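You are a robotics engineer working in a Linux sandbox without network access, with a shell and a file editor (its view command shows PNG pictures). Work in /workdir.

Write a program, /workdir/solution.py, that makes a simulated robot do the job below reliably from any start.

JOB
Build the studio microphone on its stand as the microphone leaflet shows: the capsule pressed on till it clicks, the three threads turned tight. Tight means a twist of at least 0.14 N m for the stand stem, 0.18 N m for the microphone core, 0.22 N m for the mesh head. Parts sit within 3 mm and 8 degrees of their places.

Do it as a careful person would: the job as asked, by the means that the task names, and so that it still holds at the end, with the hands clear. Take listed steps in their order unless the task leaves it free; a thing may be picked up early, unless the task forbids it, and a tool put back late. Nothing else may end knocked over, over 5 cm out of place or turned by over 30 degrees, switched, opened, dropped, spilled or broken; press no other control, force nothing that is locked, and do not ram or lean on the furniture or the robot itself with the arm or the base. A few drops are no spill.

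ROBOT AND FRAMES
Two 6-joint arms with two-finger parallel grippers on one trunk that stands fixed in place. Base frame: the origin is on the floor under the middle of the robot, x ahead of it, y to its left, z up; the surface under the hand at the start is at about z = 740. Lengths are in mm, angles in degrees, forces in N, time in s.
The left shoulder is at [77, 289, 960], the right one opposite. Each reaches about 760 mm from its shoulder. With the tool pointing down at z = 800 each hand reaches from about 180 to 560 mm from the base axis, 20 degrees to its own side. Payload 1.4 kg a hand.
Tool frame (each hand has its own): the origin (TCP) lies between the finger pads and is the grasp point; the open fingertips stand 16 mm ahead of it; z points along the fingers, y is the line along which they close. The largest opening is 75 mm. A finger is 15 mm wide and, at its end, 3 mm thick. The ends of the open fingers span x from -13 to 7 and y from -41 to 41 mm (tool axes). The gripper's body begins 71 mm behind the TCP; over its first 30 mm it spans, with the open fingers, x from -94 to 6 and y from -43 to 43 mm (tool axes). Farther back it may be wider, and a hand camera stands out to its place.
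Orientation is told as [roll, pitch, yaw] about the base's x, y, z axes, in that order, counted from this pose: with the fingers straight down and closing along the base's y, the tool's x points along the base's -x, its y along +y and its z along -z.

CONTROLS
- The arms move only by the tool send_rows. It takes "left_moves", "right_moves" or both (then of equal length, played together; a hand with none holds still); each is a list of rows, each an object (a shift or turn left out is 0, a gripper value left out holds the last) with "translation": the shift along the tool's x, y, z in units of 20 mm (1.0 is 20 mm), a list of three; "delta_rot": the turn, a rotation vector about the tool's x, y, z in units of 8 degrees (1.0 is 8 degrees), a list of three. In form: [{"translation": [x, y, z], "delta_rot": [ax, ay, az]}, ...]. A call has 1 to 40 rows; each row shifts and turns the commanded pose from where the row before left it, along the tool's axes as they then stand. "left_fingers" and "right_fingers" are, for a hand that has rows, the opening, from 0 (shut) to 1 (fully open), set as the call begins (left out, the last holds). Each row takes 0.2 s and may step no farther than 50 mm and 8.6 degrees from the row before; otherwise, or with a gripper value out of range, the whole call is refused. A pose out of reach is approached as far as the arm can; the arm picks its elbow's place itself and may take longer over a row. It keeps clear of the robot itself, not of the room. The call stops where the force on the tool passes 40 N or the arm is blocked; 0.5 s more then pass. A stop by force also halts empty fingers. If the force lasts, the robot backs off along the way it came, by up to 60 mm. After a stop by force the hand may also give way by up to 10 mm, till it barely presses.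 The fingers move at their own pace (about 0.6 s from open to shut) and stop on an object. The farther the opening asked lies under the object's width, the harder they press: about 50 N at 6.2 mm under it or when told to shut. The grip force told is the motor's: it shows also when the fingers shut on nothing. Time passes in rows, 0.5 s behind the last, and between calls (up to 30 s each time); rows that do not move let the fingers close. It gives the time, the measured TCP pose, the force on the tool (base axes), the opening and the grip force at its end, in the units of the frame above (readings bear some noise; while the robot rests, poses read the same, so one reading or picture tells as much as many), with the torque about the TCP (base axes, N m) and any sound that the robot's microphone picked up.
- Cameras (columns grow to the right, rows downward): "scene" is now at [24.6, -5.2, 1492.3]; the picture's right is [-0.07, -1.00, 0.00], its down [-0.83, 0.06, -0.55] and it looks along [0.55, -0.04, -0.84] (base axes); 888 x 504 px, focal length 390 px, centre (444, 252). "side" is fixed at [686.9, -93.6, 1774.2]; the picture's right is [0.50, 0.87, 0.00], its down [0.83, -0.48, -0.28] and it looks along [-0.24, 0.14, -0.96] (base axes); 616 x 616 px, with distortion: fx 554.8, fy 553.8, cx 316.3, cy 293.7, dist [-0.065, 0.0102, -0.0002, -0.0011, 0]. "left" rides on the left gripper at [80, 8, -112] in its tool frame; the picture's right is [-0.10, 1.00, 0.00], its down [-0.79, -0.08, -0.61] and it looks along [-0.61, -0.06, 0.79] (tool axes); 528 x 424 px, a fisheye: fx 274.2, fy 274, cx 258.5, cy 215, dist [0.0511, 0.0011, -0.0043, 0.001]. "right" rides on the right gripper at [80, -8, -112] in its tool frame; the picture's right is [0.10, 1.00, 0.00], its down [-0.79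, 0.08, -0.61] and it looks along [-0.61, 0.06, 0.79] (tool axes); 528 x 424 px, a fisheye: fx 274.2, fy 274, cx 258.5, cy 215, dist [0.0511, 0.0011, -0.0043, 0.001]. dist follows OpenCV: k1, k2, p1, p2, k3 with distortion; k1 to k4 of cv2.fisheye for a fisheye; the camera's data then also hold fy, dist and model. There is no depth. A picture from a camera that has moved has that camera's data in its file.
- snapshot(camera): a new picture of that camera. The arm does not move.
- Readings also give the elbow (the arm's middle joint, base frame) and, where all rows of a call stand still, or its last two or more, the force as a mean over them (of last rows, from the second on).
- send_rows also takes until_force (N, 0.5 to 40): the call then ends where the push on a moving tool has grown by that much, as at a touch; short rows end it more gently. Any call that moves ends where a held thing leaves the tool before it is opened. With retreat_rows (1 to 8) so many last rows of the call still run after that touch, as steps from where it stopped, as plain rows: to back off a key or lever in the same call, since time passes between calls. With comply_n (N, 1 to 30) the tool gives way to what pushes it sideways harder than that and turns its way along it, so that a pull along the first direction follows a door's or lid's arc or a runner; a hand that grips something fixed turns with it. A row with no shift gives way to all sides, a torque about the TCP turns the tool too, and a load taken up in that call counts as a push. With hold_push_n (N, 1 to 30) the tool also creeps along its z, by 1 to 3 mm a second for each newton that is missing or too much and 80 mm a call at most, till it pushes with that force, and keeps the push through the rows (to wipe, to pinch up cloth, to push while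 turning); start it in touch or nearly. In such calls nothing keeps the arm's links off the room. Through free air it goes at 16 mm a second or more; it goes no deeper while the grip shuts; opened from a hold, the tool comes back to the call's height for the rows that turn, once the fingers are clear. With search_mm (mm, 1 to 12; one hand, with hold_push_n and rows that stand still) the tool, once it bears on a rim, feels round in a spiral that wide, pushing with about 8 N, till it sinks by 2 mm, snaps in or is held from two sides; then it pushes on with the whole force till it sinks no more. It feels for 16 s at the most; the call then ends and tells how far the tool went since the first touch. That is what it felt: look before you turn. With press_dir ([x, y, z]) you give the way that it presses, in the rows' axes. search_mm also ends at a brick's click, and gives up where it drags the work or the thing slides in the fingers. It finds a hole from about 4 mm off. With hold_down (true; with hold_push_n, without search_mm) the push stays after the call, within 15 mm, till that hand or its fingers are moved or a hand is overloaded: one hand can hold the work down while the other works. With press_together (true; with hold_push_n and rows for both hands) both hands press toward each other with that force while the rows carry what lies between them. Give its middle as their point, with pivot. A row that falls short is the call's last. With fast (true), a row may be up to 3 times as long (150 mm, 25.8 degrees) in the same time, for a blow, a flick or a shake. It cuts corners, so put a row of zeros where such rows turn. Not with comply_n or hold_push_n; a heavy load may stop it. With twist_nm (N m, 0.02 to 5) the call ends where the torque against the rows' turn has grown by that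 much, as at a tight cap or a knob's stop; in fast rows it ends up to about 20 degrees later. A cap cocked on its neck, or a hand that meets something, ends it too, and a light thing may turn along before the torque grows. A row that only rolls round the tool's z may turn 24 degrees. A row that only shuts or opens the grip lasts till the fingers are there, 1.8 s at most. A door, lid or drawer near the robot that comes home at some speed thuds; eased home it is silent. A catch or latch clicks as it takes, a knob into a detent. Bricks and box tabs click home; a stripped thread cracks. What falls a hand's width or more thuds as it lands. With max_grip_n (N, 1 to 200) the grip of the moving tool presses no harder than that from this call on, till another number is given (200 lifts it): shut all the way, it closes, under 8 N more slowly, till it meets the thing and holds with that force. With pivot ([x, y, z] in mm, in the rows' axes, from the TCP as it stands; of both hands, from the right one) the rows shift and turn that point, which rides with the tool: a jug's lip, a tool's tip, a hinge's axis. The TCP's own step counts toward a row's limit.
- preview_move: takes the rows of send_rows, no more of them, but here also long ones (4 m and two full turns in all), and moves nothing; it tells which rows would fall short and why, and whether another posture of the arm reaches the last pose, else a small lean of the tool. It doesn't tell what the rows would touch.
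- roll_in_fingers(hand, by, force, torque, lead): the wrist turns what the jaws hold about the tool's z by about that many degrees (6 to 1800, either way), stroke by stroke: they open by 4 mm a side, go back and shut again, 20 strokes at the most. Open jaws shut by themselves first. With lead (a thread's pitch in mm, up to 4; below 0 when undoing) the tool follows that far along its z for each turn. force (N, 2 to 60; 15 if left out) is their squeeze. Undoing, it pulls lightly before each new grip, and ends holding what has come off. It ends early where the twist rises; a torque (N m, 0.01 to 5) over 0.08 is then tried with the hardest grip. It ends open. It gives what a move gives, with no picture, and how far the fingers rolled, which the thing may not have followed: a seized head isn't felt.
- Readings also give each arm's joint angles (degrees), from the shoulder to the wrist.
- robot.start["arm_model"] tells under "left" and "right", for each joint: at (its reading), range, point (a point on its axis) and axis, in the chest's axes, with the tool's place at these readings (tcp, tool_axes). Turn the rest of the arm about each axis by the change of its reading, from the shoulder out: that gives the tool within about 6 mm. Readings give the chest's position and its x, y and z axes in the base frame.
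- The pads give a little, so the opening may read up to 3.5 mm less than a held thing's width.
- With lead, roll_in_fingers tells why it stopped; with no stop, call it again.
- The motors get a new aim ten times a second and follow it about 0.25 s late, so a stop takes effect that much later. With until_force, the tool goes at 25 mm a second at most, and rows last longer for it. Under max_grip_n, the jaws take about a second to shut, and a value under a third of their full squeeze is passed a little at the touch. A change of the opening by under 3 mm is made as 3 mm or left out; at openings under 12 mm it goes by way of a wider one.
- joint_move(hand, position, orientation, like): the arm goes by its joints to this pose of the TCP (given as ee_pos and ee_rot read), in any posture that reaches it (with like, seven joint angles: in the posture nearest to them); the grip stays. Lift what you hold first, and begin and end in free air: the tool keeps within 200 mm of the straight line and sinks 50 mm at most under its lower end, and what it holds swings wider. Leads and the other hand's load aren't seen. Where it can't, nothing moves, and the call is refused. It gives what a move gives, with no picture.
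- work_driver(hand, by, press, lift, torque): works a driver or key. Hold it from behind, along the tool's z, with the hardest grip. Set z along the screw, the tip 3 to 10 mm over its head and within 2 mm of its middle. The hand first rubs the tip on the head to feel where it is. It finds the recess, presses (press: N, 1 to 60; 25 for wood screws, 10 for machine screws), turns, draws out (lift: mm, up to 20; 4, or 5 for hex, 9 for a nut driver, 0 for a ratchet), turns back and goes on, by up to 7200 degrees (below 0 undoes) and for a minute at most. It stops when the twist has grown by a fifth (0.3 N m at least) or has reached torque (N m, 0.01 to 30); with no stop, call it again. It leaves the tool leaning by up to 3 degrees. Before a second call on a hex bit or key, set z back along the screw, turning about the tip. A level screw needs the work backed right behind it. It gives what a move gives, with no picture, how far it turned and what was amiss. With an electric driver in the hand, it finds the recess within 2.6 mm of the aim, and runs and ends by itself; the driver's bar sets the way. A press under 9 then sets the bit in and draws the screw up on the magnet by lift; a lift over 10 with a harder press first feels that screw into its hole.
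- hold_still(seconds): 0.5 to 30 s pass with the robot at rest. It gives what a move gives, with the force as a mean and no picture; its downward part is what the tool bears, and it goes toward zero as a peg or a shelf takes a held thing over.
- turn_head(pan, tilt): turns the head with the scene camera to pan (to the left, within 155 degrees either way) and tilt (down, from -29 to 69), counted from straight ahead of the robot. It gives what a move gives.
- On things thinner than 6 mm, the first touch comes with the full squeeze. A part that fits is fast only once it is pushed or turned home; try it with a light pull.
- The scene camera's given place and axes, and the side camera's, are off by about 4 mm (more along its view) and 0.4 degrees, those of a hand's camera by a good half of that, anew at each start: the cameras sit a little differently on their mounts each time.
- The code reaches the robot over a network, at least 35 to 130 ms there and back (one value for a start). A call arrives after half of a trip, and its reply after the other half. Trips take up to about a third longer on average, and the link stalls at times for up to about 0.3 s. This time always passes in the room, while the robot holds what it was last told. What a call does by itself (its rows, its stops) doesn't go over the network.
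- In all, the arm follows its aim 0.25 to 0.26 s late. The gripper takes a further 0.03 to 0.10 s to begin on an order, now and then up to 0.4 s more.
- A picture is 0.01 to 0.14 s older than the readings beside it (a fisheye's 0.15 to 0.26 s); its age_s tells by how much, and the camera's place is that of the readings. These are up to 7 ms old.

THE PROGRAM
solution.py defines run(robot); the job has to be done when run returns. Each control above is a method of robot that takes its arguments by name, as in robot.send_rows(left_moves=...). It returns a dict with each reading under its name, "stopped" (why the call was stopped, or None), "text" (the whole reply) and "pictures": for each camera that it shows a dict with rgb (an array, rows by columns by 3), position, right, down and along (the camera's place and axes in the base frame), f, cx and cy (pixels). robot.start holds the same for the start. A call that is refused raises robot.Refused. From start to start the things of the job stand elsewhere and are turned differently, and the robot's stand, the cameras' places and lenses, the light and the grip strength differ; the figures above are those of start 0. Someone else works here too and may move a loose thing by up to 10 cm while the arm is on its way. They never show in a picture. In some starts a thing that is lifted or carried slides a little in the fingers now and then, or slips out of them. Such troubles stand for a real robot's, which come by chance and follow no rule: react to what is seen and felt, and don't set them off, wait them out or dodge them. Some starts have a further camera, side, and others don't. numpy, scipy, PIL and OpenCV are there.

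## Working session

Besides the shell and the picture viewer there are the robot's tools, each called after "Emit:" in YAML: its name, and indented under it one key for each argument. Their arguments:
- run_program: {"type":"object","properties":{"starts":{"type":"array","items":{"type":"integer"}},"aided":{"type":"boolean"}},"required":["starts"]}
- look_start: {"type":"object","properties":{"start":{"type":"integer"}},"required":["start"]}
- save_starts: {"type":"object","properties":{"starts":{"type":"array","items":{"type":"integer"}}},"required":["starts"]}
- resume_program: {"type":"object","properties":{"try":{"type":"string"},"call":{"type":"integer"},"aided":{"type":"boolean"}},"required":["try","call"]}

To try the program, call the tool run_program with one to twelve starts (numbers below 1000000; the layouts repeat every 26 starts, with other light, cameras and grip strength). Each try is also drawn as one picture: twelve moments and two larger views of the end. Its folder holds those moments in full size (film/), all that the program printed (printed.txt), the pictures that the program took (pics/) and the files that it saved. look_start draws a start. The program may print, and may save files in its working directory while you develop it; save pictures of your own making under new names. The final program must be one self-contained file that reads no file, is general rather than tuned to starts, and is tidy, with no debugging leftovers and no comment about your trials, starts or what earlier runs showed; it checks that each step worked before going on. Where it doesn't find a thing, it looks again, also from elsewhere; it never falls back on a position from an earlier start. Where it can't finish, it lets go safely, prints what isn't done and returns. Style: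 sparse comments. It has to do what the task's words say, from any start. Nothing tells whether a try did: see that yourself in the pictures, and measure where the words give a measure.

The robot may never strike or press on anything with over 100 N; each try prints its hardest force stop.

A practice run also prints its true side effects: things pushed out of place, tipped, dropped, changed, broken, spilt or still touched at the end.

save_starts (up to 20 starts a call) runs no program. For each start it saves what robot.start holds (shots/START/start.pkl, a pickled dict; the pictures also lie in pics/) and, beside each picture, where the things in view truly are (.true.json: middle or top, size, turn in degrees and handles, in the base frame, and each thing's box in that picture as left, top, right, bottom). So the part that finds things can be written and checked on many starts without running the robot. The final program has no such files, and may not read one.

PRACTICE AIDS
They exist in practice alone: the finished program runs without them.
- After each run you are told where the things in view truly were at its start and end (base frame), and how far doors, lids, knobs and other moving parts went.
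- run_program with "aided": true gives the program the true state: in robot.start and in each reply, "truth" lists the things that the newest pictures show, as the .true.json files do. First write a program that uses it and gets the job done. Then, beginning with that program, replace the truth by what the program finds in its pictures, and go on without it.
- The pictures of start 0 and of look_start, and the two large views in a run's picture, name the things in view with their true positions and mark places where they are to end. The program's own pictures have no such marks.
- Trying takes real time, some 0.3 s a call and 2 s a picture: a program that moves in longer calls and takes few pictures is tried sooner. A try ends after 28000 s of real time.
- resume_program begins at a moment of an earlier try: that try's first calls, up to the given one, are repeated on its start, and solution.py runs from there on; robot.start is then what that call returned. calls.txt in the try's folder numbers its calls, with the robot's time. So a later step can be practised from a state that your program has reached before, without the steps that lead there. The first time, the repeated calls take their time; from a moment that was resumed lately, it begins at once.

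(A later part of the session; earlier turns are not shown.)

```bash
cd /workdir; cat src/10_geometry.py src/20_camera.py
```

```text
"""Builds the studio microphone on its stand.

Lengths are in mm, angles in degrees, poses are 4x4 matrices in the base frame. Every round part
has its origin in the middle of its underside and z along its axis.
"""
import itertools
from collections import namedtuple
from contextlib import suppress
from copy import copy
from functools import cache, cached_property

import cv2
import numpy as np
from scipy.ndimage import gaussian_filter
from scipy.sparse.csgraph import dijkstra
from scipy.spatial.transform import Rotation

X, Y, Z = np.eye(3)
TOOL_DOWN = np.diag([-1.0, 1.0, -1.0])


class Trouble(Exception):
    """A step did not work out."""


# ---------------------------------------------------------------- geometry

def norm(v):
    return np.linalg.norm(v, axis=-1)


def unit(v):
    return v / (norm(v)[..., None] + 1e-12)


def dot(a, b):
    return (a * b).sum(-1)


def angle_between(a, b):
    return np.degrees(np.arccos(np.clip(dot(a, b), -1, 1)))


def turn(vector):
    """Rotation matrices for rotation vectors in degrees."""
    v = np.radians(vector)
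    return Rotation.from_rotvec(v.reshape(-1, 3)).as_matrix().reshape(v.shape + (3,))


def about(axis, angle):
    return turn(np.multiply.outer(angle, axis))


def turn_vector(R):
    return np.degrees(Rotation.from_matrix(R).as_rotvec())


def heading(angle):
    return about(Z, angle)[..., 0]


def bearing(v):
    return np.degrees(np.arctan2(v[..., 1], v[..., 0]))


def pose(R=np.eye(3), p=(0, 0, 0)):
    T = np.zeros(np.broadcast_shapes(np.shape(R)[:-2], np.shape(p)[:-1]) + (4, 4))
    T[..., :3, :3], T[..., :3, 3], T[..., 3, 3] = R, p, 1
    return T


def shift(p):
    return pose(p=p)


def rotate(R, v):
    return (R[..., :3, :3] @ np.asarray(v, float)[..., None])[..., 0]


def inverse(T):
    R = np.swapaxes(T[..., :3, :3], -1, -2)
    return pose(R, -rotate(R, T[..., :3, 3]))


def carry(T, points):
    """Points (n, 3) under the poses T (..., 4, 4)."""
    return np.asarray(points) @ np.swapaxes(T[..., :3, :3], -1, -2) + T[..., None, :3, 3]


def nudge(T, step):
    """Shift by step[:3] and turn by step[3:] about the pose's own origin, in the outer axes."""
    return pose(turn(step[..., 3:]) @ T[..., :3, :3], T[..., :3, 3] + step[..., :3])


def step_between(A, B):
    R = B[..., :3, :3] @ np.swapaxes(A[..., :3, :3], -1, -2)
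    return np.concatenate([B[..., :3, 3] - A[..., :3, 3], turn_vector(R)], -1)


def swing(point, axis, angle):
    """The motion that turns the world about a line."""
    return shift(point) @ pose(about(axis, angle)) @ shift(-np.asarray(point))


def axis_pose(origin, axis):
    """A pose with z along axis and y level."""
    z = unit(np.asarray(axis, float))
    y = unit(np.cross(z, np.where(np.abs(z[..., 2:]) > 0.9, X, -Z)))
    return pose(np.stack([np.cross(y, z), y, z], -1), origin)


def aim(yaw, pitch, roll=0.0):
    """Tool axes: fingers pitched from straight down toward the heading yaw, rolled about themselves."""
    return about(Z, yaw) @ about(Y, -np.asarray(pitch, float)) @ TOOL_DOWN @ about(Z, roll)


def straight(A, B, mm=10.0, degrees=4.0):
    """Poses from A (left out) to B along a line."""
    step = step_between(A, B)
    n = int(np.ceil(max(norm(step[:3]) / mm, norm(step[3:]) / degrees, 1e-6)))
    return nudge(A, np.outer(np.arange(1, n + 1) / n, step))


def grid(*values):
    return [g.ravel() for g in np.meshgrid(*values, indexing="ij")]


def combinations(*values):
    return np.c_[tuple(grid(*values))].astype(float)


def cheapest(costs):
    return np.unravel_index(costs.argmin(), costs.shape)


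def joined(pieces):
    return tuple(map(np.concatenate, zip(*pieces)))


def robust_fit(residuals, x, steps, prior, sigma, weight=1.0, rounds=3):
    """Gauss-Newton with outliers weighed down; residuals takes a batch of parameter vectors."""
    for _ in range(rounds):
        r = residuals(np.vstack([x, x + np.diag(steps)]))
        J, r = ((r[1:] - r[0]) / steps[:, None]).T, r[0]
        w = weight / (sigma * (1 + (r / (2 * sigma)) ** 2)) ** 2
        info = J.T @ (J * w[:, None]) + prior
        x = x - np.linalg.solve(info, J.T @ (w * r) + prior @ x)
    return x, info


# ---------------------------------------------------------------- kinematics

class Chain:
    """One arm. Its six joints are counted from the pose with the upper arm upright and the tool down."""

    UPPER, FORE, WRIST, TOOL = 264.0, np.array([245.0, 0, 60]), 73.95, np.array([44.0, 0, 166.3])
    LIMITS = np.array([[-140, 140], [-88, 118], [-88, 85], [-178, -2], [-88, 88], [-118, 118]], float)

    def __init__(self, start, side):
        points = np.array(start["arm_model"][side]["point"]) + start["chest position"]
        self.root = np.r_[points[0, :2], points[1, 2]]
        self.neck = norm(points[1] - self.root)

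    def links(self, q):
        """Shoulder, elbow, fourth joint, wrist centre, and the tool's pose."""
        base = about(Z, q[..., 0])
        upper, fore, wrist = (base @ about(Y, q[..., 1:k].sum(-1)) for k in (2, 3, 4))
        shoulder = self.root + self.neck * base[..., 0]
        elbow = shoulder + self.UPPER * upper[..., 2]
        fourth = elbow + fore @ self.FORE
        centre = fourth - self.WRIST * wrist[..., 2]
        R = wrist @ about(X, q[..., 4]) @ about(Z, q[..., 5]) @ TOOL_DOWN
        return shoulder, elbow, fourth, centre, pose(R, centre + R @ self.TOOL)

    def tool(self, q):
        return self.links(q)[4]

    def motor(self, q):
        """The far end of the motor that stands out from the wrist centre."""
        return self.links(q)[3] + rotate(about(Z, q[..., 0]) @ about(Y, q[..., 1:4].sum(-1)), [72, 0, 3])

    def joints(self, T):
        """Joint angles for the poses T; not a number where the arm is too short."""
        R = T[..., :3, :3]
        w = T[..., :3, 3] - R @ self.TOOL - self.root
        yaw = bearing(w)
        M = about(Z, -yaw) @ R @ TOOL_DOWN
        pitch = np.arctan2(M[..., 0, 2], M[..., 2, 2])
        r = norm(w[..., :2]) - self.neck + self.WRIST * np.sin(pitch)
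        h = w[..., 2] + self.WRIST * np.cos(pitch)
        d, a, b = np.hypot(r, h), self.UPPER, norm(self.FORE)
        with np.errstate(invalid="ignore"):
            upper = np.arctan2(r, h) - np.arccos((a * a + d * d - b * b) / (2 * a * d))
            bend = np.pi / 2 - np.arccos((a * a + b * b - d * d) / (2 * a * b))
        fore = bend + np.arctan2(self.FORE[2], self.FORE[0])
        return np.degrees(np.stack([np.radians(yaw), upper, fore, pitch - upper - fore,
                                    -np.arcsin(np.clip(M[..., 1, 2], -1, 1)),
                                    np.arctan2(M[..., 1, 0], M[..., 1, 1])], -1))

    def room(self, q):
        """Degrees left to the nearest joint limit or to the stretched elbow."""
        room = np.minimum(q - self.LIMITS[:, 0], self.LIMITS[:, 1] - q).min(-1)
        return np.nan_to_num(np.minimum(room, (q[..., 2] + 68) / 2), nan=-90)

    def jacobian(self, q):
        """Tool motion (mm, degrees) per degree of each joint."""
        return step_between(self.tool(q), self.tool(q + 0.01 * np.eye(6))).T / 0.01

    def gravity(self, q):
        """Rough torques (N m) of the arm's weight on its joints."""
        shoulder, elbow, fourth, centre, T = self.links(q)
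        hand = T[..., :3, 3] + rotate(T, [-30, 0, -110])
        out = heading(q[..., 0])
        side = np.cross(Z, out)
        on_fourth = 9 * (hand - fourth)
        on_elbow = 9 * (hand - elbow) + 10 * (fourth - elbow)
        on_shoulder = on_elbow + 30 * (elbow - shoulder)
        roll = -9 * dot(hand - centre, side) * np.cos(np.radians(q[..., 1:4].sum(-1)))
        return np.stack([dot(on_shoulder, out), dot(on_elbow, out), dot(on_fourth, out), roll], -1) / 1000


# ---------------------------------------------------------------- cameras

def sample(image, uv):
    flat = np.asarray(uv, np.float32).reshape(-1, 2)
    n = len(flat)
    rows = np.resize(flat, (max(1, -(-n // 1024)) * 1024, 2)).reshape(-1, 1024, 2)
    out = cv2.remap(image, rows, None, cv2.INTER_LINEAR, borderMode=cv2.BORDER_REPLICATE)
    return out.reshape((-1,) + image.shape[2:])[:n].reshape(uv.shape[:-1] + image.shape[2:])


class View:
    """A picture with its lens and the pose T of its camera (x right, y down, z along)."""

    def __init__(self, picture):
        self.rgb = picture["rgb"].astype(np.float32)
        axes = np.array([picture["right"], picture["down"], picture["along"]]).T
        self.T = pose(Rotation.from_matrix(axes).as_matrix(), picture["position"])
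        self.focal = np.array([picture["f"], picture.get("fy", picture["f"])])
        self.centre = np.array([picture["cx"], picture["cy"]]) - 0.5
        self.fisheye = list(picture["dist"]) if picture.get("model") == "fisheye" else None
        self.log = np.log(cv2.GaussianBlur(self.rgb, (0, 0), 0.8) + 6)
        self.green = self.log[..., 1] - self.log[..., 0]
        self.bright = self.log.mean(-1)
        self.covered = np.zeros(self.green.shape, np.uint8)
        self.range, self.screens, self.white = 520 if self.fisheye else 1300, [], None

    @cached_property
    def edges(self):
        """How sharply an edge stands out at each pixel, as a vector at twice the angle of its slope."""
        image = cv2.GaussianBlur(np.log(self.rgb + 25), (0, 0), 0.9)
        gy, gx = np.gradient(image - 0.65 * image.mean(-1, keepdims=True), axis=(0, 1))
        xx, yy, xy = dot(gx, gx), dot(gy, gy), dot(gx, gy)
        around = cv2.GaussianBlur(xx + yy, (0, 0), 3.5) + 2.5 * np.median(xx + yy)
        return np.dstack([xx - yy, 2 * xy]) / (around + 0.3 * (xx + yy))[..., None]

    @property
    def eye(self):
        return self.T[:3, 3]

    def _stretch(self, angle):
        k, a = self.fisheye, angle * angle
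        return 1 + a * (k[0] + a * (k[1] + a * (k[2] + a * k[3])))

    def lens(self, q):
        """Pixels of points given in the camera's axes."""
        if self.fisheye is None:
            return q[..., :2] / np.maximum(q[..., 2:], 1e-3) * self.focal + self.centre
        r = np.hypot(q[..., 0], q[..., 1]) + 1e-9
        angle = np.arctan2(r, q[..., 2])
        return q[..., :2] * (angle * self._stretch(angle) / r)[..., None] * self.focal + self.centre

    def pixels(self, points):
        return self.lens((points - self.eye) @ self.T[:3, :3])

    def rays(self, uv):
        xy = (uv - self.centre) / self.focal
        angle = r = norm(xy) + 1e-9
        if self.fisheye is None:
            angle = np.arctan(r)
        else:
            for _ in range(6):
                angle = r / self._stretch(angle)
        return np.concatenate([xy * (np.sin(angle) / r)[..., None], np.cos(angle)[..., None]], -1) @ self.T[:3, :3].T

    def ground(self, uv, z):
        d = self.rays(uv)
        return self.eye + d * ((z - self.eye[2]) / np.minimum(d[..., 2], -1e-3))[..., None]

    def pixel_grid(self):
        h, w = self.green.shape
        return np.stack(np.meshgrid(np.arange(w, dtype=float), np.arange(h, dtype=float)), -1)

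    def inside(self, uv, border=5):
        h, w = self.green.shape
        ok = (uv >= border).all(-1) & (uv[..., 0] < w - border) & (uv[..., 1] < h - border)
        ok &= sample(self.covered, uv) == 0
        return ok if self.fisheye is None else ok & (norm(uv - self.centre) < 305)

    def shade(self, mask, points, grow):
        """Marks in mask what a convex thing with these points covers."""
        points = points[dot(unit(points - self.eye), self.T[:3, 2]) > 0.2]
        if len(points) > 2:
            hull = cv2.convexHull(np.round(self.pixels(points)).astype(np.int32))
            cv2.fillConvexPoly(mask, hull, 255)
            cv2.polylines(mask, [hull], True, 255, 2 * grow + 1)

    def across(self, points, tangents, outward):
        """Pixels of edge points, with the picture's directions along and across each edge."""
        uv = self.pixels(points)
        along = unit(self.pixels(points + 0.1 * tangents) - uv)
        normal = along[:, ::-1] * [1, -1]
        return uv, along, normal * np.where(dot(normal, self.pixels(points + 0.1 * outward) - uv) < 0, -1, 1)[:, None]

    @staticmethod
    def profiles(image, uv, along, normal, offsets):
        line = uv[:, None] + offsets[:, None] * normal[:, None]
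        return sum(sample(image, line + k * along[:, None]) for k in (-1.5, 0, 1.5)) / 3

    def find_steps(self, image, floor, points, tangents, outward, reach):
        """Where image falls outward by most, from above floor, near each edge point."""
        uv, along, normal = self.across(points, tangents, outward)
        offsets = np.arange(-reach - 2, reach + 2.1, 0.5)
        level = self.profiles(image, uv, along, normal, offsets)
        fall = (level[:, :-8] - level[:, 8:]) * (level[:, :-8] > floor)
        uv = uv + offsets[4:-4][fall.argmax(1), None] * normal
        colour = self.profiles(self.rgb, uv, along, normal, np.arange(-3, 3.1, 0.25))
        first, last = colour[:, :3].mean(1)[:, None], colour[:, -3:].mean(1)[:, None]
        share = dot(colour - first, last - first) / (dot(last - first, last - first) + 1e-6)
        uv = uv + normal * np.clip(0.25 * (0.5 - np.clip(share, -0.2, 1.2))[:, 3:-3].sum(1), -2, 2)[:, None]
        return uv, normal, (fall.max(1) > 0.1) & self.inside(uv)

    def locate(self, outline, image, floor, covariance):
        """Refines the camera's pose on known edges, and with eight unknowns also the place of the loose ones.

        Gives the step, its covariance, which edge points were matched and which are loose.
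        """
        start, prior, step = self.T, np.linalg.inv(covariance), np.zeros(len(covariance))

        def project(points, loose, steps):
            slide = steps[..., 6:] @ np.eye(3)[:len(step) - 6]
            points = points + loose[:, None] * slide[..., None, :]
            return self.lens(carry(inverse(nudge(start, steps[..., :6])), points))

        points, _, _, loose = outline()
        seen = self.inside(self.pixels(points))
        if seen.sum() < 12:
            return step, covariance, np.zeros(len(points), bool), loose
        moved = project(points[seen], loose[seen], np.linalg.cholesky(covariance).T)
        doubt = np.percentile(np.sqrt(((moved - self.pixels(points[seen])) ** 2).sum((0, 2))), 70)
        for reach in [r for r in (32, 22, 14) if r < 3 * doubt] + [8, 5, 3, 3]:
            points, tangents, outward, loose = outline()
            slid = points + np.outer(loose, step[6:] @ np.eye(3)[:len(step) - 6])
            uv, normal, ok = self.find_steps(image, floor, slid, tangents, outward, reach)

            def misses(steps):
                return dot(project(points, loose, steps) - uv, normal)

            step, info = robust_fit(misses, step, np.full(len(step), 0.01), prior, max(0.3, reach / 5 - 0.3), 0.3 * ok)
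            self.T = nudge(start, step[:6])
        return step, np.linalg.inv(info), ok & (np.abs(misses(step)) < 0.8), loose


# ---------------------------------------------------------------- the work board

TABLE_Z, BOARD_Z = 740.0, 752.0
BOARD_HALF = np.array([135.0, 310.0])
# In the board's frame: the middle of the stand's base and of the shield's holder.
STAND, HOLDER = np.array([10.0, 0, 0]), np.array([70.0, -240, 0])
STAND_RADIUS, STAND_HEIGHT = 72.0, 14.0


def relief(xy):
    """The nearest step in the ground, at the board's rim or the stand's: how far beyond it these spots of the
    board's frame are, the way down it, and the levels above and below."""
    rim, out = np.abs(xy) - BOARD_HALF, xy - STAND[:2]
    stand = np.abs(norm(out) - STAND_RADIUS) < np.abs(rim.max(-1))
    way = np.where(stand[..., None], unit(out), np.eye(2)[rim.argmax(-1)] * np.sign(xy))
    return (np.where(stand, norm(out) - STAND_RADIUS, rim.max(-1)), way @ [X, Y], stand * STAND_HEIGHT,
            ~stand * (TABLE_Z - BOARD_Z))


def level(xy):
    on_board = (np.abs(xy[..., 0]) < BOARD_HALF[0]) & (np.abs(xy[..., 1]) < BOARD_HALF[1])
    on_stand = (xy[..., 0] - STAND[0]) ** 2 + (xy[..., 1] - STAND[1]) ** 2 < STAND_RADIUS ** 2
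    return on_stand * STAND_HEIGHT + ~on_board * (TABLE_Z - BOARD_Z)


def polyline(corners, spacing):
    """Points along a chain of corners, and the piece of line that each stands for."""
    pieces = []
    for a, b in zip(corners, corners[1:]):
        n = max(1, round(norm(b - a) / spacing))
        pieces.append((a + np.outer((np.arange(n) + 0.5) / n, b - a), np.tile((b - a) / n, (n, 1))))
    return joined(pieces)


def rectangle(half, spacing):
    signs = np.array([[1, 1, 0], [-1, 1, 0], [-1, -1, 0], [1, -1, 0], [1, 1, 0]])
    points, tangents = polyline(signs * np.r_[half, 0], spacing)
    return points, tangents, np.cross(tangents, Z)


def green_outline(board, base, eye):
    """The edges of the board's green top: its rim and, where its place is known, the stand base's outline."""
    points, tangents, outward = rectangle(BOARD_HALF, 8)
    edges = [(carry(board, points), rotate(board, tangents), rotate(board, outward), np.zeros(len(points), bool))]
    if base is not None:
        out = heading(np.arange(0, 360, 4.0))
        facing = dot(out, eye - base - 72 * out)
        for side, (r, z, fillet) in ((facing > 15, (67.5, 5.3, 5.3)), (facing < -15, (68.5, 10, 4.4))):
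            n = out[side]
            centres = base + r * n + z * Z
            bulge = unit((eye - centres)[:, 2:] * n - dot(eye - centres, n)[:, None] * Z)
            edges.append((centres + fillet * bulge, np.cross(Z, n), -bulge, np.ones(len(n), bool)))
    return joined(edges)


def board_colour(view, board):
    """The board's log colour in this picture, or None where too little of it shows."""
    x, y = grid(np.arange(-125, 126, 8.0), np.arange(-300, 301, 8.0))
    uv = view.pixels(carry(board, np.c_[x, y, 0 * x]))
    colours = sample(view.log, uv[view.inside(uv)])
    green = colours[:, 1] - colours[:, 0]
    if len(green) < 30 or np.percentile(green, 90) < 0.1:
        return None
    colours = colours[green > np.percentile(green, 90) - 0.08]
    return np.median(colours - colours.mean(1)[:, None], 0) + np.percentile(colours.mean(1), 65)


def locate_on_board(view, board, base, covariance):
    colour = board_colour(view, board)
    floor = np.inf if colour is None else colour[1] - colour[0] - 0.16
    return view.locate(lambda: green_outline(board, base, view.eye), view.green, floor, covariance)


def find_board(view):
    """The pose of the middle of the board's top in the head camera's picture, or None."""
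    place = view.ground(view.pixel_grid(), BOARD_Z)
    near = (np.abs(place[..., 0] - 500) < 350) & (np.abs(place[..., 1]) < 650)
    green = cv2.medianBlur(view.green, 5)
    mask = near & (green > np.percentile(green[near], 95) - 0.13)
    count, labels, stats, _ = cv2.connectedComponentsWithStats(
        cv2.morphologyEx(mask.astype(np.uint8), cv2.MORPH_OPEN, np.ones((3, 3))))
    if count < 2:
        return None
    top = place[labels == 1 + stats[1:, cv2.CC_STAT_AREA].argmax()]
    middle, size, yaw = cv2.minAreaRect(top[:, :2].astype(np.float32))
    if np.abs(np.sort(size) - 2 * BOARD_HALF).max() > 45:
        return None
    yaw = (yaw + (90 if size[0] > size[1] else 0) + 90) % 180 - 90
    board = pose(about(Z, yaw), [*middle, BOARD_Z])
    told = view.T
    if locate_on_board(view, board, None, np.diag([8, 8, 5, 0.4, 0.4, 1.0]) ** 2)[2].sum() < 90:
        return None
    seen = told @ inverse(view.T) @ board
    flat = pose(about(Z, bearing(seen[:3, 0])), [*seen[:2, 3], BOARD_Z])
    view.T = flat @ inverse(board) @ view.T
    return flat
```

```bash
cd /workdir; cat src/30_parts.py src/35_room.py; cat devrun.py
```

```text
# ---------------------------------------------------------------- parts

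# A cylinder (half: radius, half height) or a box (three half sizes), and the room to leave round it.
Solid = namedtuple("Solid", "T half pad")
# A stretch of wall to grip, the turn about the part's axis that sets it square to the pads, and how far
# past that axis the fingertips may go.
Band = namedtuple("Band", "radius low high spin depth", defaults=[0, np.inf])

# Means and spreads of red over green, blue over green, brightness (logs, against the board) and graininess.
LOOKS = {
    "hole": [(0.32, -0.10, -1.2, 0.7), (0.07, 0.12, 0.7, 0.7)],
    "black": [(0.29, -0.02, -1.2, 0.8), (0.08, 0.11, 0.4, 0.55)],
    "metal": [(0.29, -0.06, -0.27, 0.7), (0.08, 0.08, 0.35, 0.65)],
    "mesh": [(0.29, -0.02, -0.27, 1.15), (0.06, 0.06, 0.33, 0.5)],
    "works": [(0.28, -0.06, -0.6, 0.9), (0.14, 0.2, 0.6, 0.7)],
    "red": [(1.42, -0.05, -0.6, 0.4), (0.25, 0.08, 0.42, 0.6)],
    "blue": [(-0.11, 0.46, -0.6, 0.6), (0.16, 0.15, 0.38, 0.7)],
    "beige": [(0.31, -0.10, 0.03, 0.05), (0.04, 0.05, 0.36, 0.4)],
    "gold": [(0.26, -0.75, -0.7, 0.6), (0.13, 0.45, 0.5, 0.6)],
    "white": [(0.28, 0.0, 0.6, 0.3), (0.04, 0.06, 0.35, 0.7)]}


def box(T, low, high, pad=0):
    low, high = np.array(low, float), np.array(high, float)
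    return Solid(T @ shift((low + high) / 2), (high - low) / 2, pad)


def corners(solid):
    if len(solid.half) == 3:
        return carry(solid.T, combinations(*[np.linspace(-h, h, 2 + int(h / 12)) for h in solid.half]))
    rim = solid.half[0] * heading(np.arange(0, 360, 24.0))
    heights = np.linspace(-1, 1, 2 + int(solid.half[1] / 12)) * solid.half[1]
    return carry(solid.T, np.vstack([rim + z * Z for z in heights]))


class Round:
    """A turned shape. Its profile runs from the middle of the underside to that of the top, as (r, z, look)."""

    def __init__(self, *profile, T=pose(), pad=0):
        points = np.array([(0, 0)] + [corner[:2] for corner in profile], float)
        self.T, self.sides = T, [(a, b, corner[2]) for a, b, corner in zip(points, points[1:], profile)]
        walls = [(a[0], a[1], b[1]) for a, b, _ in self.sides if a[0] == b[0]]
        runs = [list(run) for _, run in itertools.groupby(walls, lambda wall: wall[0])]
        self.bands = [Band(run[0][0], run[0][1], run[-1][2]) for run in runs]
        self.solids = [Solid(T @ shift([0, 0, (low + high) / 2]), (r, (high - low) / 2), pad)
                       for r, low, high, *_ in self.bands]

    def surface(self, spacing):
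        """Points on the surface, their normals scaled by area, and their looks."""
        rings = []
        for a, b, look in self.sides:
            rows = max(1, round(norm(b - a) / spacing))
            for k in range(rows if look else 0):
                (r, z), (dr, dz) = a + (b - a) * (k + 0.5) / rows, (b - a) / rows
                n = max(4, round(2 * np.pi * r / spacing))
                out = heading((np.arange(n) + k / 2) * 360 / n)
                rings.append((carry(self.T, r * out + z * Z), rotate(self.T, dz * out - dr * Z) * 2 * np.pi * r / n,
                              np.full(n, list(LOOKS).index(look))))
        return joined(rings)

    def outline(self, eye, spacing):
        """Points on the edges that face the eye, and the piece of edge that each stands for."""
        eye, edges = carry(inverse(self.T), [eye])[0], []
        for (a, b, _), (_, c, _) in zip(self.sides, self.sides[1:]):
            n = max(8, round(2 * np.pi * b[0] / spacing))
            out = heading(np.arange(n) * 360 / n)
            points = b[0] * out + b[1] * Z
            seen = np.any([dot(dz * out - dr * Z, eye - points) > 0 for dr, dz in (b - a, c - b)], 0)
            edges.append((points[seen], np.cross(Z, out[seen]) * 2 * np.pi * b[0] / n))
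        for r, low, high, *_ in self.bands:
            for sign in (1, -1) if norm(eye[:2]) > r else ():
                out = r * heading(bearing(eye) + sign * np.degrees(np.arccos(r / norm(eye[:2]))))
                edges.append(polyline([out + low * Z, out + high * Z], spacing))
        points, pieces = joined(edges)
        return carry(self.T, points), rotate(self.T, pieces)


class Block:
    """A box, with the same methods as a turned shape."""

    def __init__(self, low, high, look):
        self.ends, self.look = np.array([low, high], float), list(LOOKS).index(look)
        self.solids = [box(pose(), low, high)]

    def surface(self, spacing):
        size, faces = self.ends[1] - self.ends[0], []
        for axis, end in itertools.product(range(3), (0, 1)):
            shares = [[end] if k == axis else (np.arange(n) + 0.5) / n for k, n in enumerate(np.ceil(size / spacing))]
            points = self.ends[0] + combinations(*shares) * size
            normal = (2 * end - 1) * np.eye(3)[axis] * size.prod() / size[axis] / len(points)
            faces.append((points, np.tile(normal, (len(points), 1)), np.full(len(points), self.look)))
        return joined(faces)

    def outline(self, eye, spacing):
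        facing, edges = np.array([eye < self.ends[0], eye > self.ends[1]]), []
        for axis, i, j in itertools.product(range(3), (0, 1), (0, 1)):
            if facing[i, axis - 1] or facing[j, axis - 2]:
                ends = self.ends.copy()
                ends[:, axis - 1], ends[:, axis - 2] = self.ends[i, axis - 1], self.ends[j, axis - 2]
                edges.append(polyline(ends, spacing))
        return joined(edges)


class Part:
    """A part of the job; pose is where it is believed to lie, None while that is unknown or it is held.

    seat is its place on the stand's base. It has to be lined up at entry and passes what stands there at over;
    it comes to rest at play, from where it is screwed or pressed down. All three are heights over the seat.
    """

    def __init__(self, name, shapes, seat=(0, 0, 0), entry=0, over=0, play=0, squeeze=30, bands=None, either_way=False):
        self.name, self.shapes, self.seat = name, shapes, shift(seat)
        self.entry, self.over, self.play = entry, max(entry, over), play
        self.squeeze, self.either_way, self.round = squeeze, either_way, len(shapes) == 1
        self.spins = np.arange(0, 360, 5.0) if self.round else np.zeros(1)
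        self.bands = bands or [band for band in shapes[0].bands if band.radius > 10]
        self.points = np.vstack([corners(solid) for solid in self.solids(pose())])
        self.radius, self.height = norm(self.points[:, :2]).max(), self.points[:, 2].max()
        self.size = np.hypot(self.radius, self.height / 2)
        self.hull = np.vstack([self.points, joined([shape.surface(4) for shape in shapes])[0]])
        self.skin = joined([shape.surface(np.sqrt(self.radius * min(self.height, 50)) / 5) for shape in shapes])
        self.pose, self.doubt, self.held, self.fitted = None, 0, False, False
        self.turned, self.clicked, self.released = 0, False, None

    def outline(self, eye, spacing):
        return joined([shape.outline(eye, spacing) for shape in self.shapes])

    def solids(self, T=None, pad=0):
        T = self.pose if T is None else T
        return [Solid(T @ solid.T, solid.half, solid.pad + pad) for shape in self.shapes for solid in shape.solids]

    def middle(self, T=None):
        T = self.pose if T is None else T
        return T[..., :3, 3] + T[..., :3, 2] * self.height / 2

    def around(self, middle, axis):
        return axis_pose(middle - unit(axis) * self.height / 2, axis)

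    def flipped(self, T):
        return T @ swing(self.height / 2 * Z, X, 180)

    def lowest(self, T):
        """Height of the lowest point under the poses T."""
        lows = []
        for place, half, _ in self.solids(T):
            up = np.abs(place[..., 2, :3])
            up = up if len(half) == 3 else np.stack([norm(up[..., :2]), up[..., 2]], -1)
            lows.append(place[..., 2, 3] - up @ half)
        return np.min(lows, 0)

    def rest(self, T, board):
        """The poses T (n, 4, 4), raised or lowered till the part touches the ground."""
        local = inverse(board) @ T
        beyond, _, above, below = relief(self.middle(local)[:, :2])
        lift = np.where(beyond < 0, above, below) - self.lowest(local)
        edge = np.abs(beyond) < self.size
        points = carry(local[edge], self.hull)
        lift[edge] = (level(points) - points[..., 2]).max(1)
        return shift(np.outer(lift, Z)) @ T


def make_parts():
    """The stand's base, then the other parts in the leaflet's order."""
    return [
        Part("stand base", [Round((72, 0, "black"), (72, 14, "black"), (19, 14, "black"), (12, 22, "black"),
                                  (4.6, 22, "black"), (4.6, 33, "metal"), (0, 33, "metal")),
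                            Block([-63.5, -14, 14], [-44.5, 14, 30], "metal"), Block([-57, -6.5, 29.9], [-51, 6.5, 30], "hole")]),
        Part("stand stem", [Round((5, 0, "hole"), (12, 0, "metal"), (12, 42, "metal"), (4.5, 42, "metal"),
                                  (4.5, 62, "metal"), (0, 62, "metal"))], (0, 0, 22), entry=11, play=5),
        Part("rubber damper", [Round((4.8, 0, None), (16.8, 0, "red"), (16.8, 10, "red"), (4.8, 10, "red"), (0, 10, None))],
             (0, 0, 64), entry=20, squeeze=20, either_way=True),
        Part("microphone core", [Round((5.5, 0, "hole"), (21.8, 0, "black"), (21.8, 18, "black"), (17.5, 18, "black"),
                                       (17.5, 68, "works"), (17.5, 82, "metal"), (2.7, 82, "metal"), (2.7, 91, "gold"),
                                       (0, 91, "gold"))], (0, 0, 74.5), entry=9.5, play=4),
        Part("sleeve", [Round((18.2, 0, "hole"), (22, 0, "beige"), (22, 48, "beige"), (18.2, 48, "beige"), (0, 48, "hole"))],
             (0, 0, 92.5), entry=64, over=73, squeeze=20, either_way=True),
        Part("trim ring", [Round((18.4, 0, None), (22.8, 0, "blue"), (22.8, 9, "blue"), (18.4, 9, "blue"), (0, 9, None))],
             (0, 0, 140.5), entry=16, over=25, squeeze=20, either_way=True),
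        Part("capsule", [Round((2.7, 0, "hole"), (12.5, 0, "gold"), (12.5, 19.7, "gold"), (9.8, 20, "gold"), (0, 20, "white"))],
             (0, 0, 157), entry=8.5, play=1.5),
        Part("mesh head", [Round((18.5, 0, "hole"), (22.5, 0, "metal"), (22.5, 11.7, "metal"), (22.5, 45, "mesh"),
                                 (20.2, 46, "metal"), (0, 46, "mesh"))], (0, 0, 149), entry=7.5, over=28, play=5, squeeze=25),
        Part("pop shield", [Block([-2.5, -6, 0], [2.5, 6, 21], "metal"), Block([-3.5, -7, 21], [3.5, 7, 127], "black"),
                            Round((30.5, 0, "black"), (36.8, 0, "black"), (36.8, 7, "black"), (30.5, 7, "black"),
                                  (0, 7, "black"), T=pose(about(Y, 90), [-3.5, 0, 163]), pad=10)],
             (-54, 0, 14), entry=16,
             bands=[Band(4 if spin % 180 else 7, 40, 92, spin) for spin in range(0, 360, 90)] + [Band(7, 60, 112, depth=2.8)])]


# ---------------------------------------------------------------- keeping clear

# Through a finger: z, the pad's back edge in x (its front edge is at PAD_FRONT), the thickness.
FINGER = np.array([[14.7, -8, 3.2], [7, -13.5, 4.2], [-1.5, -22, 5.5], [-14, -31, 8.3], [-26, -40, 13.3],
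                   [-43, -65, 20], [-60, -90, 26]])
PAD_FRONT = 7.0
# The room between each open pad and the part.
MARGIN = 6.5


def hand_balls(opening):
    """The hand as balls (x, y, z, radius) in the tool's frame."""
    balls = []
    for z, back, thickness in FINGER:
        r = thickness / 2
        count = 2 + int((PAD_FRONT - back - thickness) / max(8, 1.4 * r))
        balls += [(x, sign * (opening / 2 + r), z, r)
                  for x in np.linspace(back + r, PAD_FRONT - r, count) for sign in (1, -1)]
    balls += [(x, y, -87, 17) for x in (-80, -56, -32, -8) for y in (-30, 0, 30)]
    balls += [(-44, 0, -125, 42), (-44, 0, -166, 45), (15, 0, -125, 12), (40, 0, -124, 12), (62, 0, -122, 14),
              (86, -9, -120, 21), (86, 9, -120, 21)]
    return np.array(balls, float)


def hand_pieces(opening):
    """Corner points of the two fingers and the body, in the tool's frame."""
    finger = np.array([(x, opening / 2 + y, z) for z, back, thickness in FINGER
                       for x in (back, PAD_FRONT) for y in (0, thickness)])
    body = combinations(np.linspace(-94, 8, 4), np.linspace(-50, 50, 5), [-56, -100, -160])
    return finger, finger * [1, -1, 1], body


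def gaps(points, solid):
    """Signed distances of points from a solid."""
    q = np.abs((points - solid.T[:3, 3]) @ solid.T[:3, :3])
    if len(solid.half) == 2:
        q = np.stack([np.hypot(q[..., 0], q[..., 1]), q[..., 2]], -1)
    q = q - solid.half
    return norm(np.maximum(q, 0)) + np.minimum(q.max(-1), 0) - solid.pad


def clearance(centres, radii, solids, enough=40.0):
    """The least gap of each set of balls (n, m, 3) to the solids, up to enough."""
    least = np.full(len(centres), enough)
    middle = (centres.max(1) + centres.min(1)) / 2
    size = (norm(centres - middle[:, None]) + radii).max(1)
    for solid in solids:
        near = gaps(middle, solid) - size < least
        if near.any():
            least[near] = np.minimum(least[near], (gaps(centres[near], solid) - radii).min(1))
    return least


def rod(a, b, radius):
    return Solid(axis_pose((a + b) / 2, b - a), (radius, norm(b - a) / 2 + 0.7 * radius), 14)


def floors(board):
    return [box(board, [-900, -1500, -300], [900, 1500, TABLE_Z - BOARD_Z]), box(board, [*-BOARD_HALF, -50], [*BOARD_HALF, 0])]


def fixtures(board):
    """The board's peg and the shield's holder."""
    return [box(board, [-65, 135, -5], [-55, 145, 8], 2), box(board, HOLDER - [9, 13, 5], HOLDER + [9, 13, 16], 2)]


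def keep_out(board):
    """The space that the robot's own stand and other people's things take up round the work place."""
    return [box(pose(), [-400, -470, 0], [172, 470, 866], 8),
            box(board, [340, -1500, -50], [900, 1500, 280], 5), box(board, [-125, -1500, -50], [125, -335, 32], 3),
            box(board, [125, -1500, -50], [900, -335, 65], 3), box(board, [-900, 640, -50], [900, 1500, 150], 5)]
from dev import *
import mic, traceback, os
class Spy:
    def __init__(s,robot):
        s.r=robot; s.start=robot.start; s.Refused=robot.Refused; s.tr=truth(robot.start); s.calls=0; s.t=0; s.pic=None; s.npic=0; s.seen={}
    def __getattr__(s,k):
        f=getattr(s.r,k)
        def call(**kw):
            r=f(**kw); s.calls+=1; s.t=r.get('time',s.t); t=truth(r)
            for n,x in t.items():
                if n in s.tr and n in NAMES.values() and norm(np.array(x['centre'])-s.tr[n]['centre'])>12 and not any(NAMES[p]==n for p in TOUCHED): log('   MOVED',n,s.tr[n]['centre'],x['centre'])
                s.seen[n]=s.calls
            s.tr.update(t)
            if k=='snapshot': s.pic=r['pictures'][kw['camera']]
            for q in r:
                if 'out of reach' in q: log('   !!',q,r[q])
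            if r.get('heard') or r.get('stopped'): log('   !!',r.get('heard'),r.get('stopped'))
            return r
        return call
R=None; TOUCHED=set(); T0=time.time(); DUMP=[]; J=None
def log(*a):
    with open('log.txt','a') as f: print('%4d %4.0f %4.0f'%(R.calls,R.t,time.time()-T0),*a,file=f)
def tshow(p,rel=True):
    t=R.tr.get(NAMES[p.name]); b=R.tr.get(NAMES['stand base'])
    if not t or not b: return ''
    c=np.array(t['centre'],float)
    if rel: c=c-[*b['centre'][:2],752]-p.seat[:3,3]-[0,0,p.height/2]
    return 'TRUE%s %s y%.0f t%.0f'%('' if R.seen.get(NAMES[p.name],0)>=R.calls-2 else '(old)',c,t['yaw'],t['tilt'])
def bshow(p,T):
    S=J.layout.seat(p); return '%s tilt %s'%(p.middle(T)-p.middle(S),np.degrees(T[:2,2]))
def wrap(cls,name,before=None,after=None):
    f=getattr(cls,name)
    def g(*a,**k):
        if before: before(*a,**k)
        r=f(*a,**k)
        if after: after(r,*a,**k)
        return r
    setattr(cls,name,g)
def off():
    b=R.tr.get(NAMES['stand base']); return J.layout.base.pose[:3,3]-[*b['centre'][:2],752] if b else 0
def perr_(p):
    t=R.tr.get(NAMES[p.name])
    if p.pose is None: return 'None'
    if not t: return '%s ax %s'%(p.middle(),p.pose[:3,2])
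    d,e=terr(p,p.pose,t,off()); return 'err %s %.0fdeg'%(d,e)
wrap(Layout,'survey',after=lambda r,L,v:log('survey',*['%s:%s'%(p.name.split()[-1],perr_(p)) for p in L.loose() if p.pose is None or (R.tr and norm(terr(p,p.pose,R.tr[NAMES[p.name]],off())[0])>8)]))
wrap(Layout,'seek',after=lambda r,L,p,s:log('seek',p.name,perr_(p)))
HERE=['']
def _fr(f,v,p,T,b,s,reach,*a):
    if reach==0.8: HERE[0]='e%.2f c%.2f s%.0f'%(f.edges,f.colour,f.score)
wrap(mic,'fit_resting',after=_fr)
wrap(Layout,'confirm',before=lambda *a:HERE.__setitem__(0,''),after=lambda r,L,p,v:log('confirm',p.name,r,HERE[0],perr_(p),tshow(p,False)))
wrap(mic,'plan_move',after=lambda m,p,*a:log('plan',p.name,m.arm.side,'lean %.0f w %.0f'%(m.grip.lean,m.grip.width),m.grip.H[:3,3],'cost %.1f spin %.0f askew %.0f'%(m.grip.cost,m.spin,angle_between(m.askew[:3,2],m.grip.H[:3,2])),None if m.target is None else (m.target[:3,3],m.target[:3,2])))
wrap(Arm,'take',before=lambda a,p,g:TOUCHED.add(p.name),after=lambda r,a,p,g:log('took',p.name,'w %.1f'%a.opening,'lean %.1f'%a.grip.lean,a.grip.H[:3,3],'F',a.reply[a.side+'_gripper_force']))
def _look(v,b,a): v.raw=R.pic; v.T0=v.T.copy(); v.side=a.side
wrap(Bench,'look',after=_look)
wrap(mic,'anchor',after=lambda r,v,*a:setattr(v,'anch',r))
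def _free(f,views,p,T,side,solids,spread,far):
    log('  fit',p.name,'prior',bshow(p,T),'->',bshow(p,f.pose),'e %.2f c %.2f'%(f.edges,f.colour),'anch',*[getattr(v,'anch',None) for v in views],tshow(p))
    if SAVE and all(hasattr(v,"raw") for v in views):
        DUMP.append(dict(call=R.calls,name=p.name,T=T,side=side,spread=spread,found=f.pose,held=p.held,truth=dict(R.tr),base=J.layout.base.pose,board=J.layout.board,stack={q.name:q.pose for q in J.layout.stack()},
            views=[dict(raw={k:x for k,x in v.raw.items()},T0=v.T0,T=v.T,covered=np.packbits(v.covered>0),white=v.white,side=v.side) for v in views]))
wrap(mic,'fit_free',after=_free)
wrap(Assembly,'lower',before=lambda j,a,*k:log(' lower from',bshow(a.part,a.held_pose)),after=lambda r,j,a,*k:log(' lowered',bshow(a.part,a.held_pose),'effort',a.effort()))
def _fb(j,a,aim): j.c0=R.calls
wrap(Assembly,'feel_in',before=_fb,after=lambda r,j,a,aim:log(' felt',a.part.name,R.calls-j.c0,j.spot(a)-a.part.entry*Z,'w %.1f'%a.opening))
wrap(Assembly,'stroke',after=lambda r,j,a,p,w,pace:log('  stroke',a.side,2.5*r[0],p.turned,r[1],'M %.2f w %.1f'%(-a.effort()[5],a.opening)))
wrap(Assembly,'reach',before=lambda j,a,p,g,T:log(' reach',a.side,p.name,'lean %.0f'%g.lean,g.H[:3,3],g.width))
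def _tr(s,*a):
    Exception.__init__(s,*a)
    if R: log('  TROUBLE',*a,'<',*[f.name for f in traceback.extract_stack()[::-1] if f.filename.endswith('mic.py')][:6])
Trouble.__init__=_tr
def _pr(*a):
    if sys.exc_info()[0] and not isinstance(sys.exc_info()[1],Trouble): log(traceback.format_exc()[-900:])
    log('PRINT',*a); print(*a)
mic.print=_pr
wrap(Assembly,'withdraw',before=lambda j:log('withdraw'))
def _fit(r,j,p,f): log('DONE',p.name,tshow(p),'real %.0f'%(time.time()-T0))
wrap(Assembly,'fit',after=_fit)
def _init(r,j,robot):
    global J; J=j
wrap(Assembly,'__init__',after=_init)
def _gbj(a):
    l=a.command-a.q
    if np.abs(l).max()>1: log('   LEAD at park',a.side,l)
wrap(Arm,'go_home',before=_gbj)
SAVE=True
def run(robot,upto=None):
    global R; R=Spy(robot)
    try: mic.run(R)
    except Exception: log(traceback.format_exc()); print(traceback.format_exc()[-200:])
    finally:
        if SAVE: pickle.dump(DUMP,open('dump.pkl','wb'))
        import resource; print('calls',R.calls,'sim %.0f real %.0f cpu %.0f MB %.0f'%(R.t,time.time()-T0,time.process_time(),resource.getrusage(resource.RUSAGE_SELF).ru_maxrss/1024))
```

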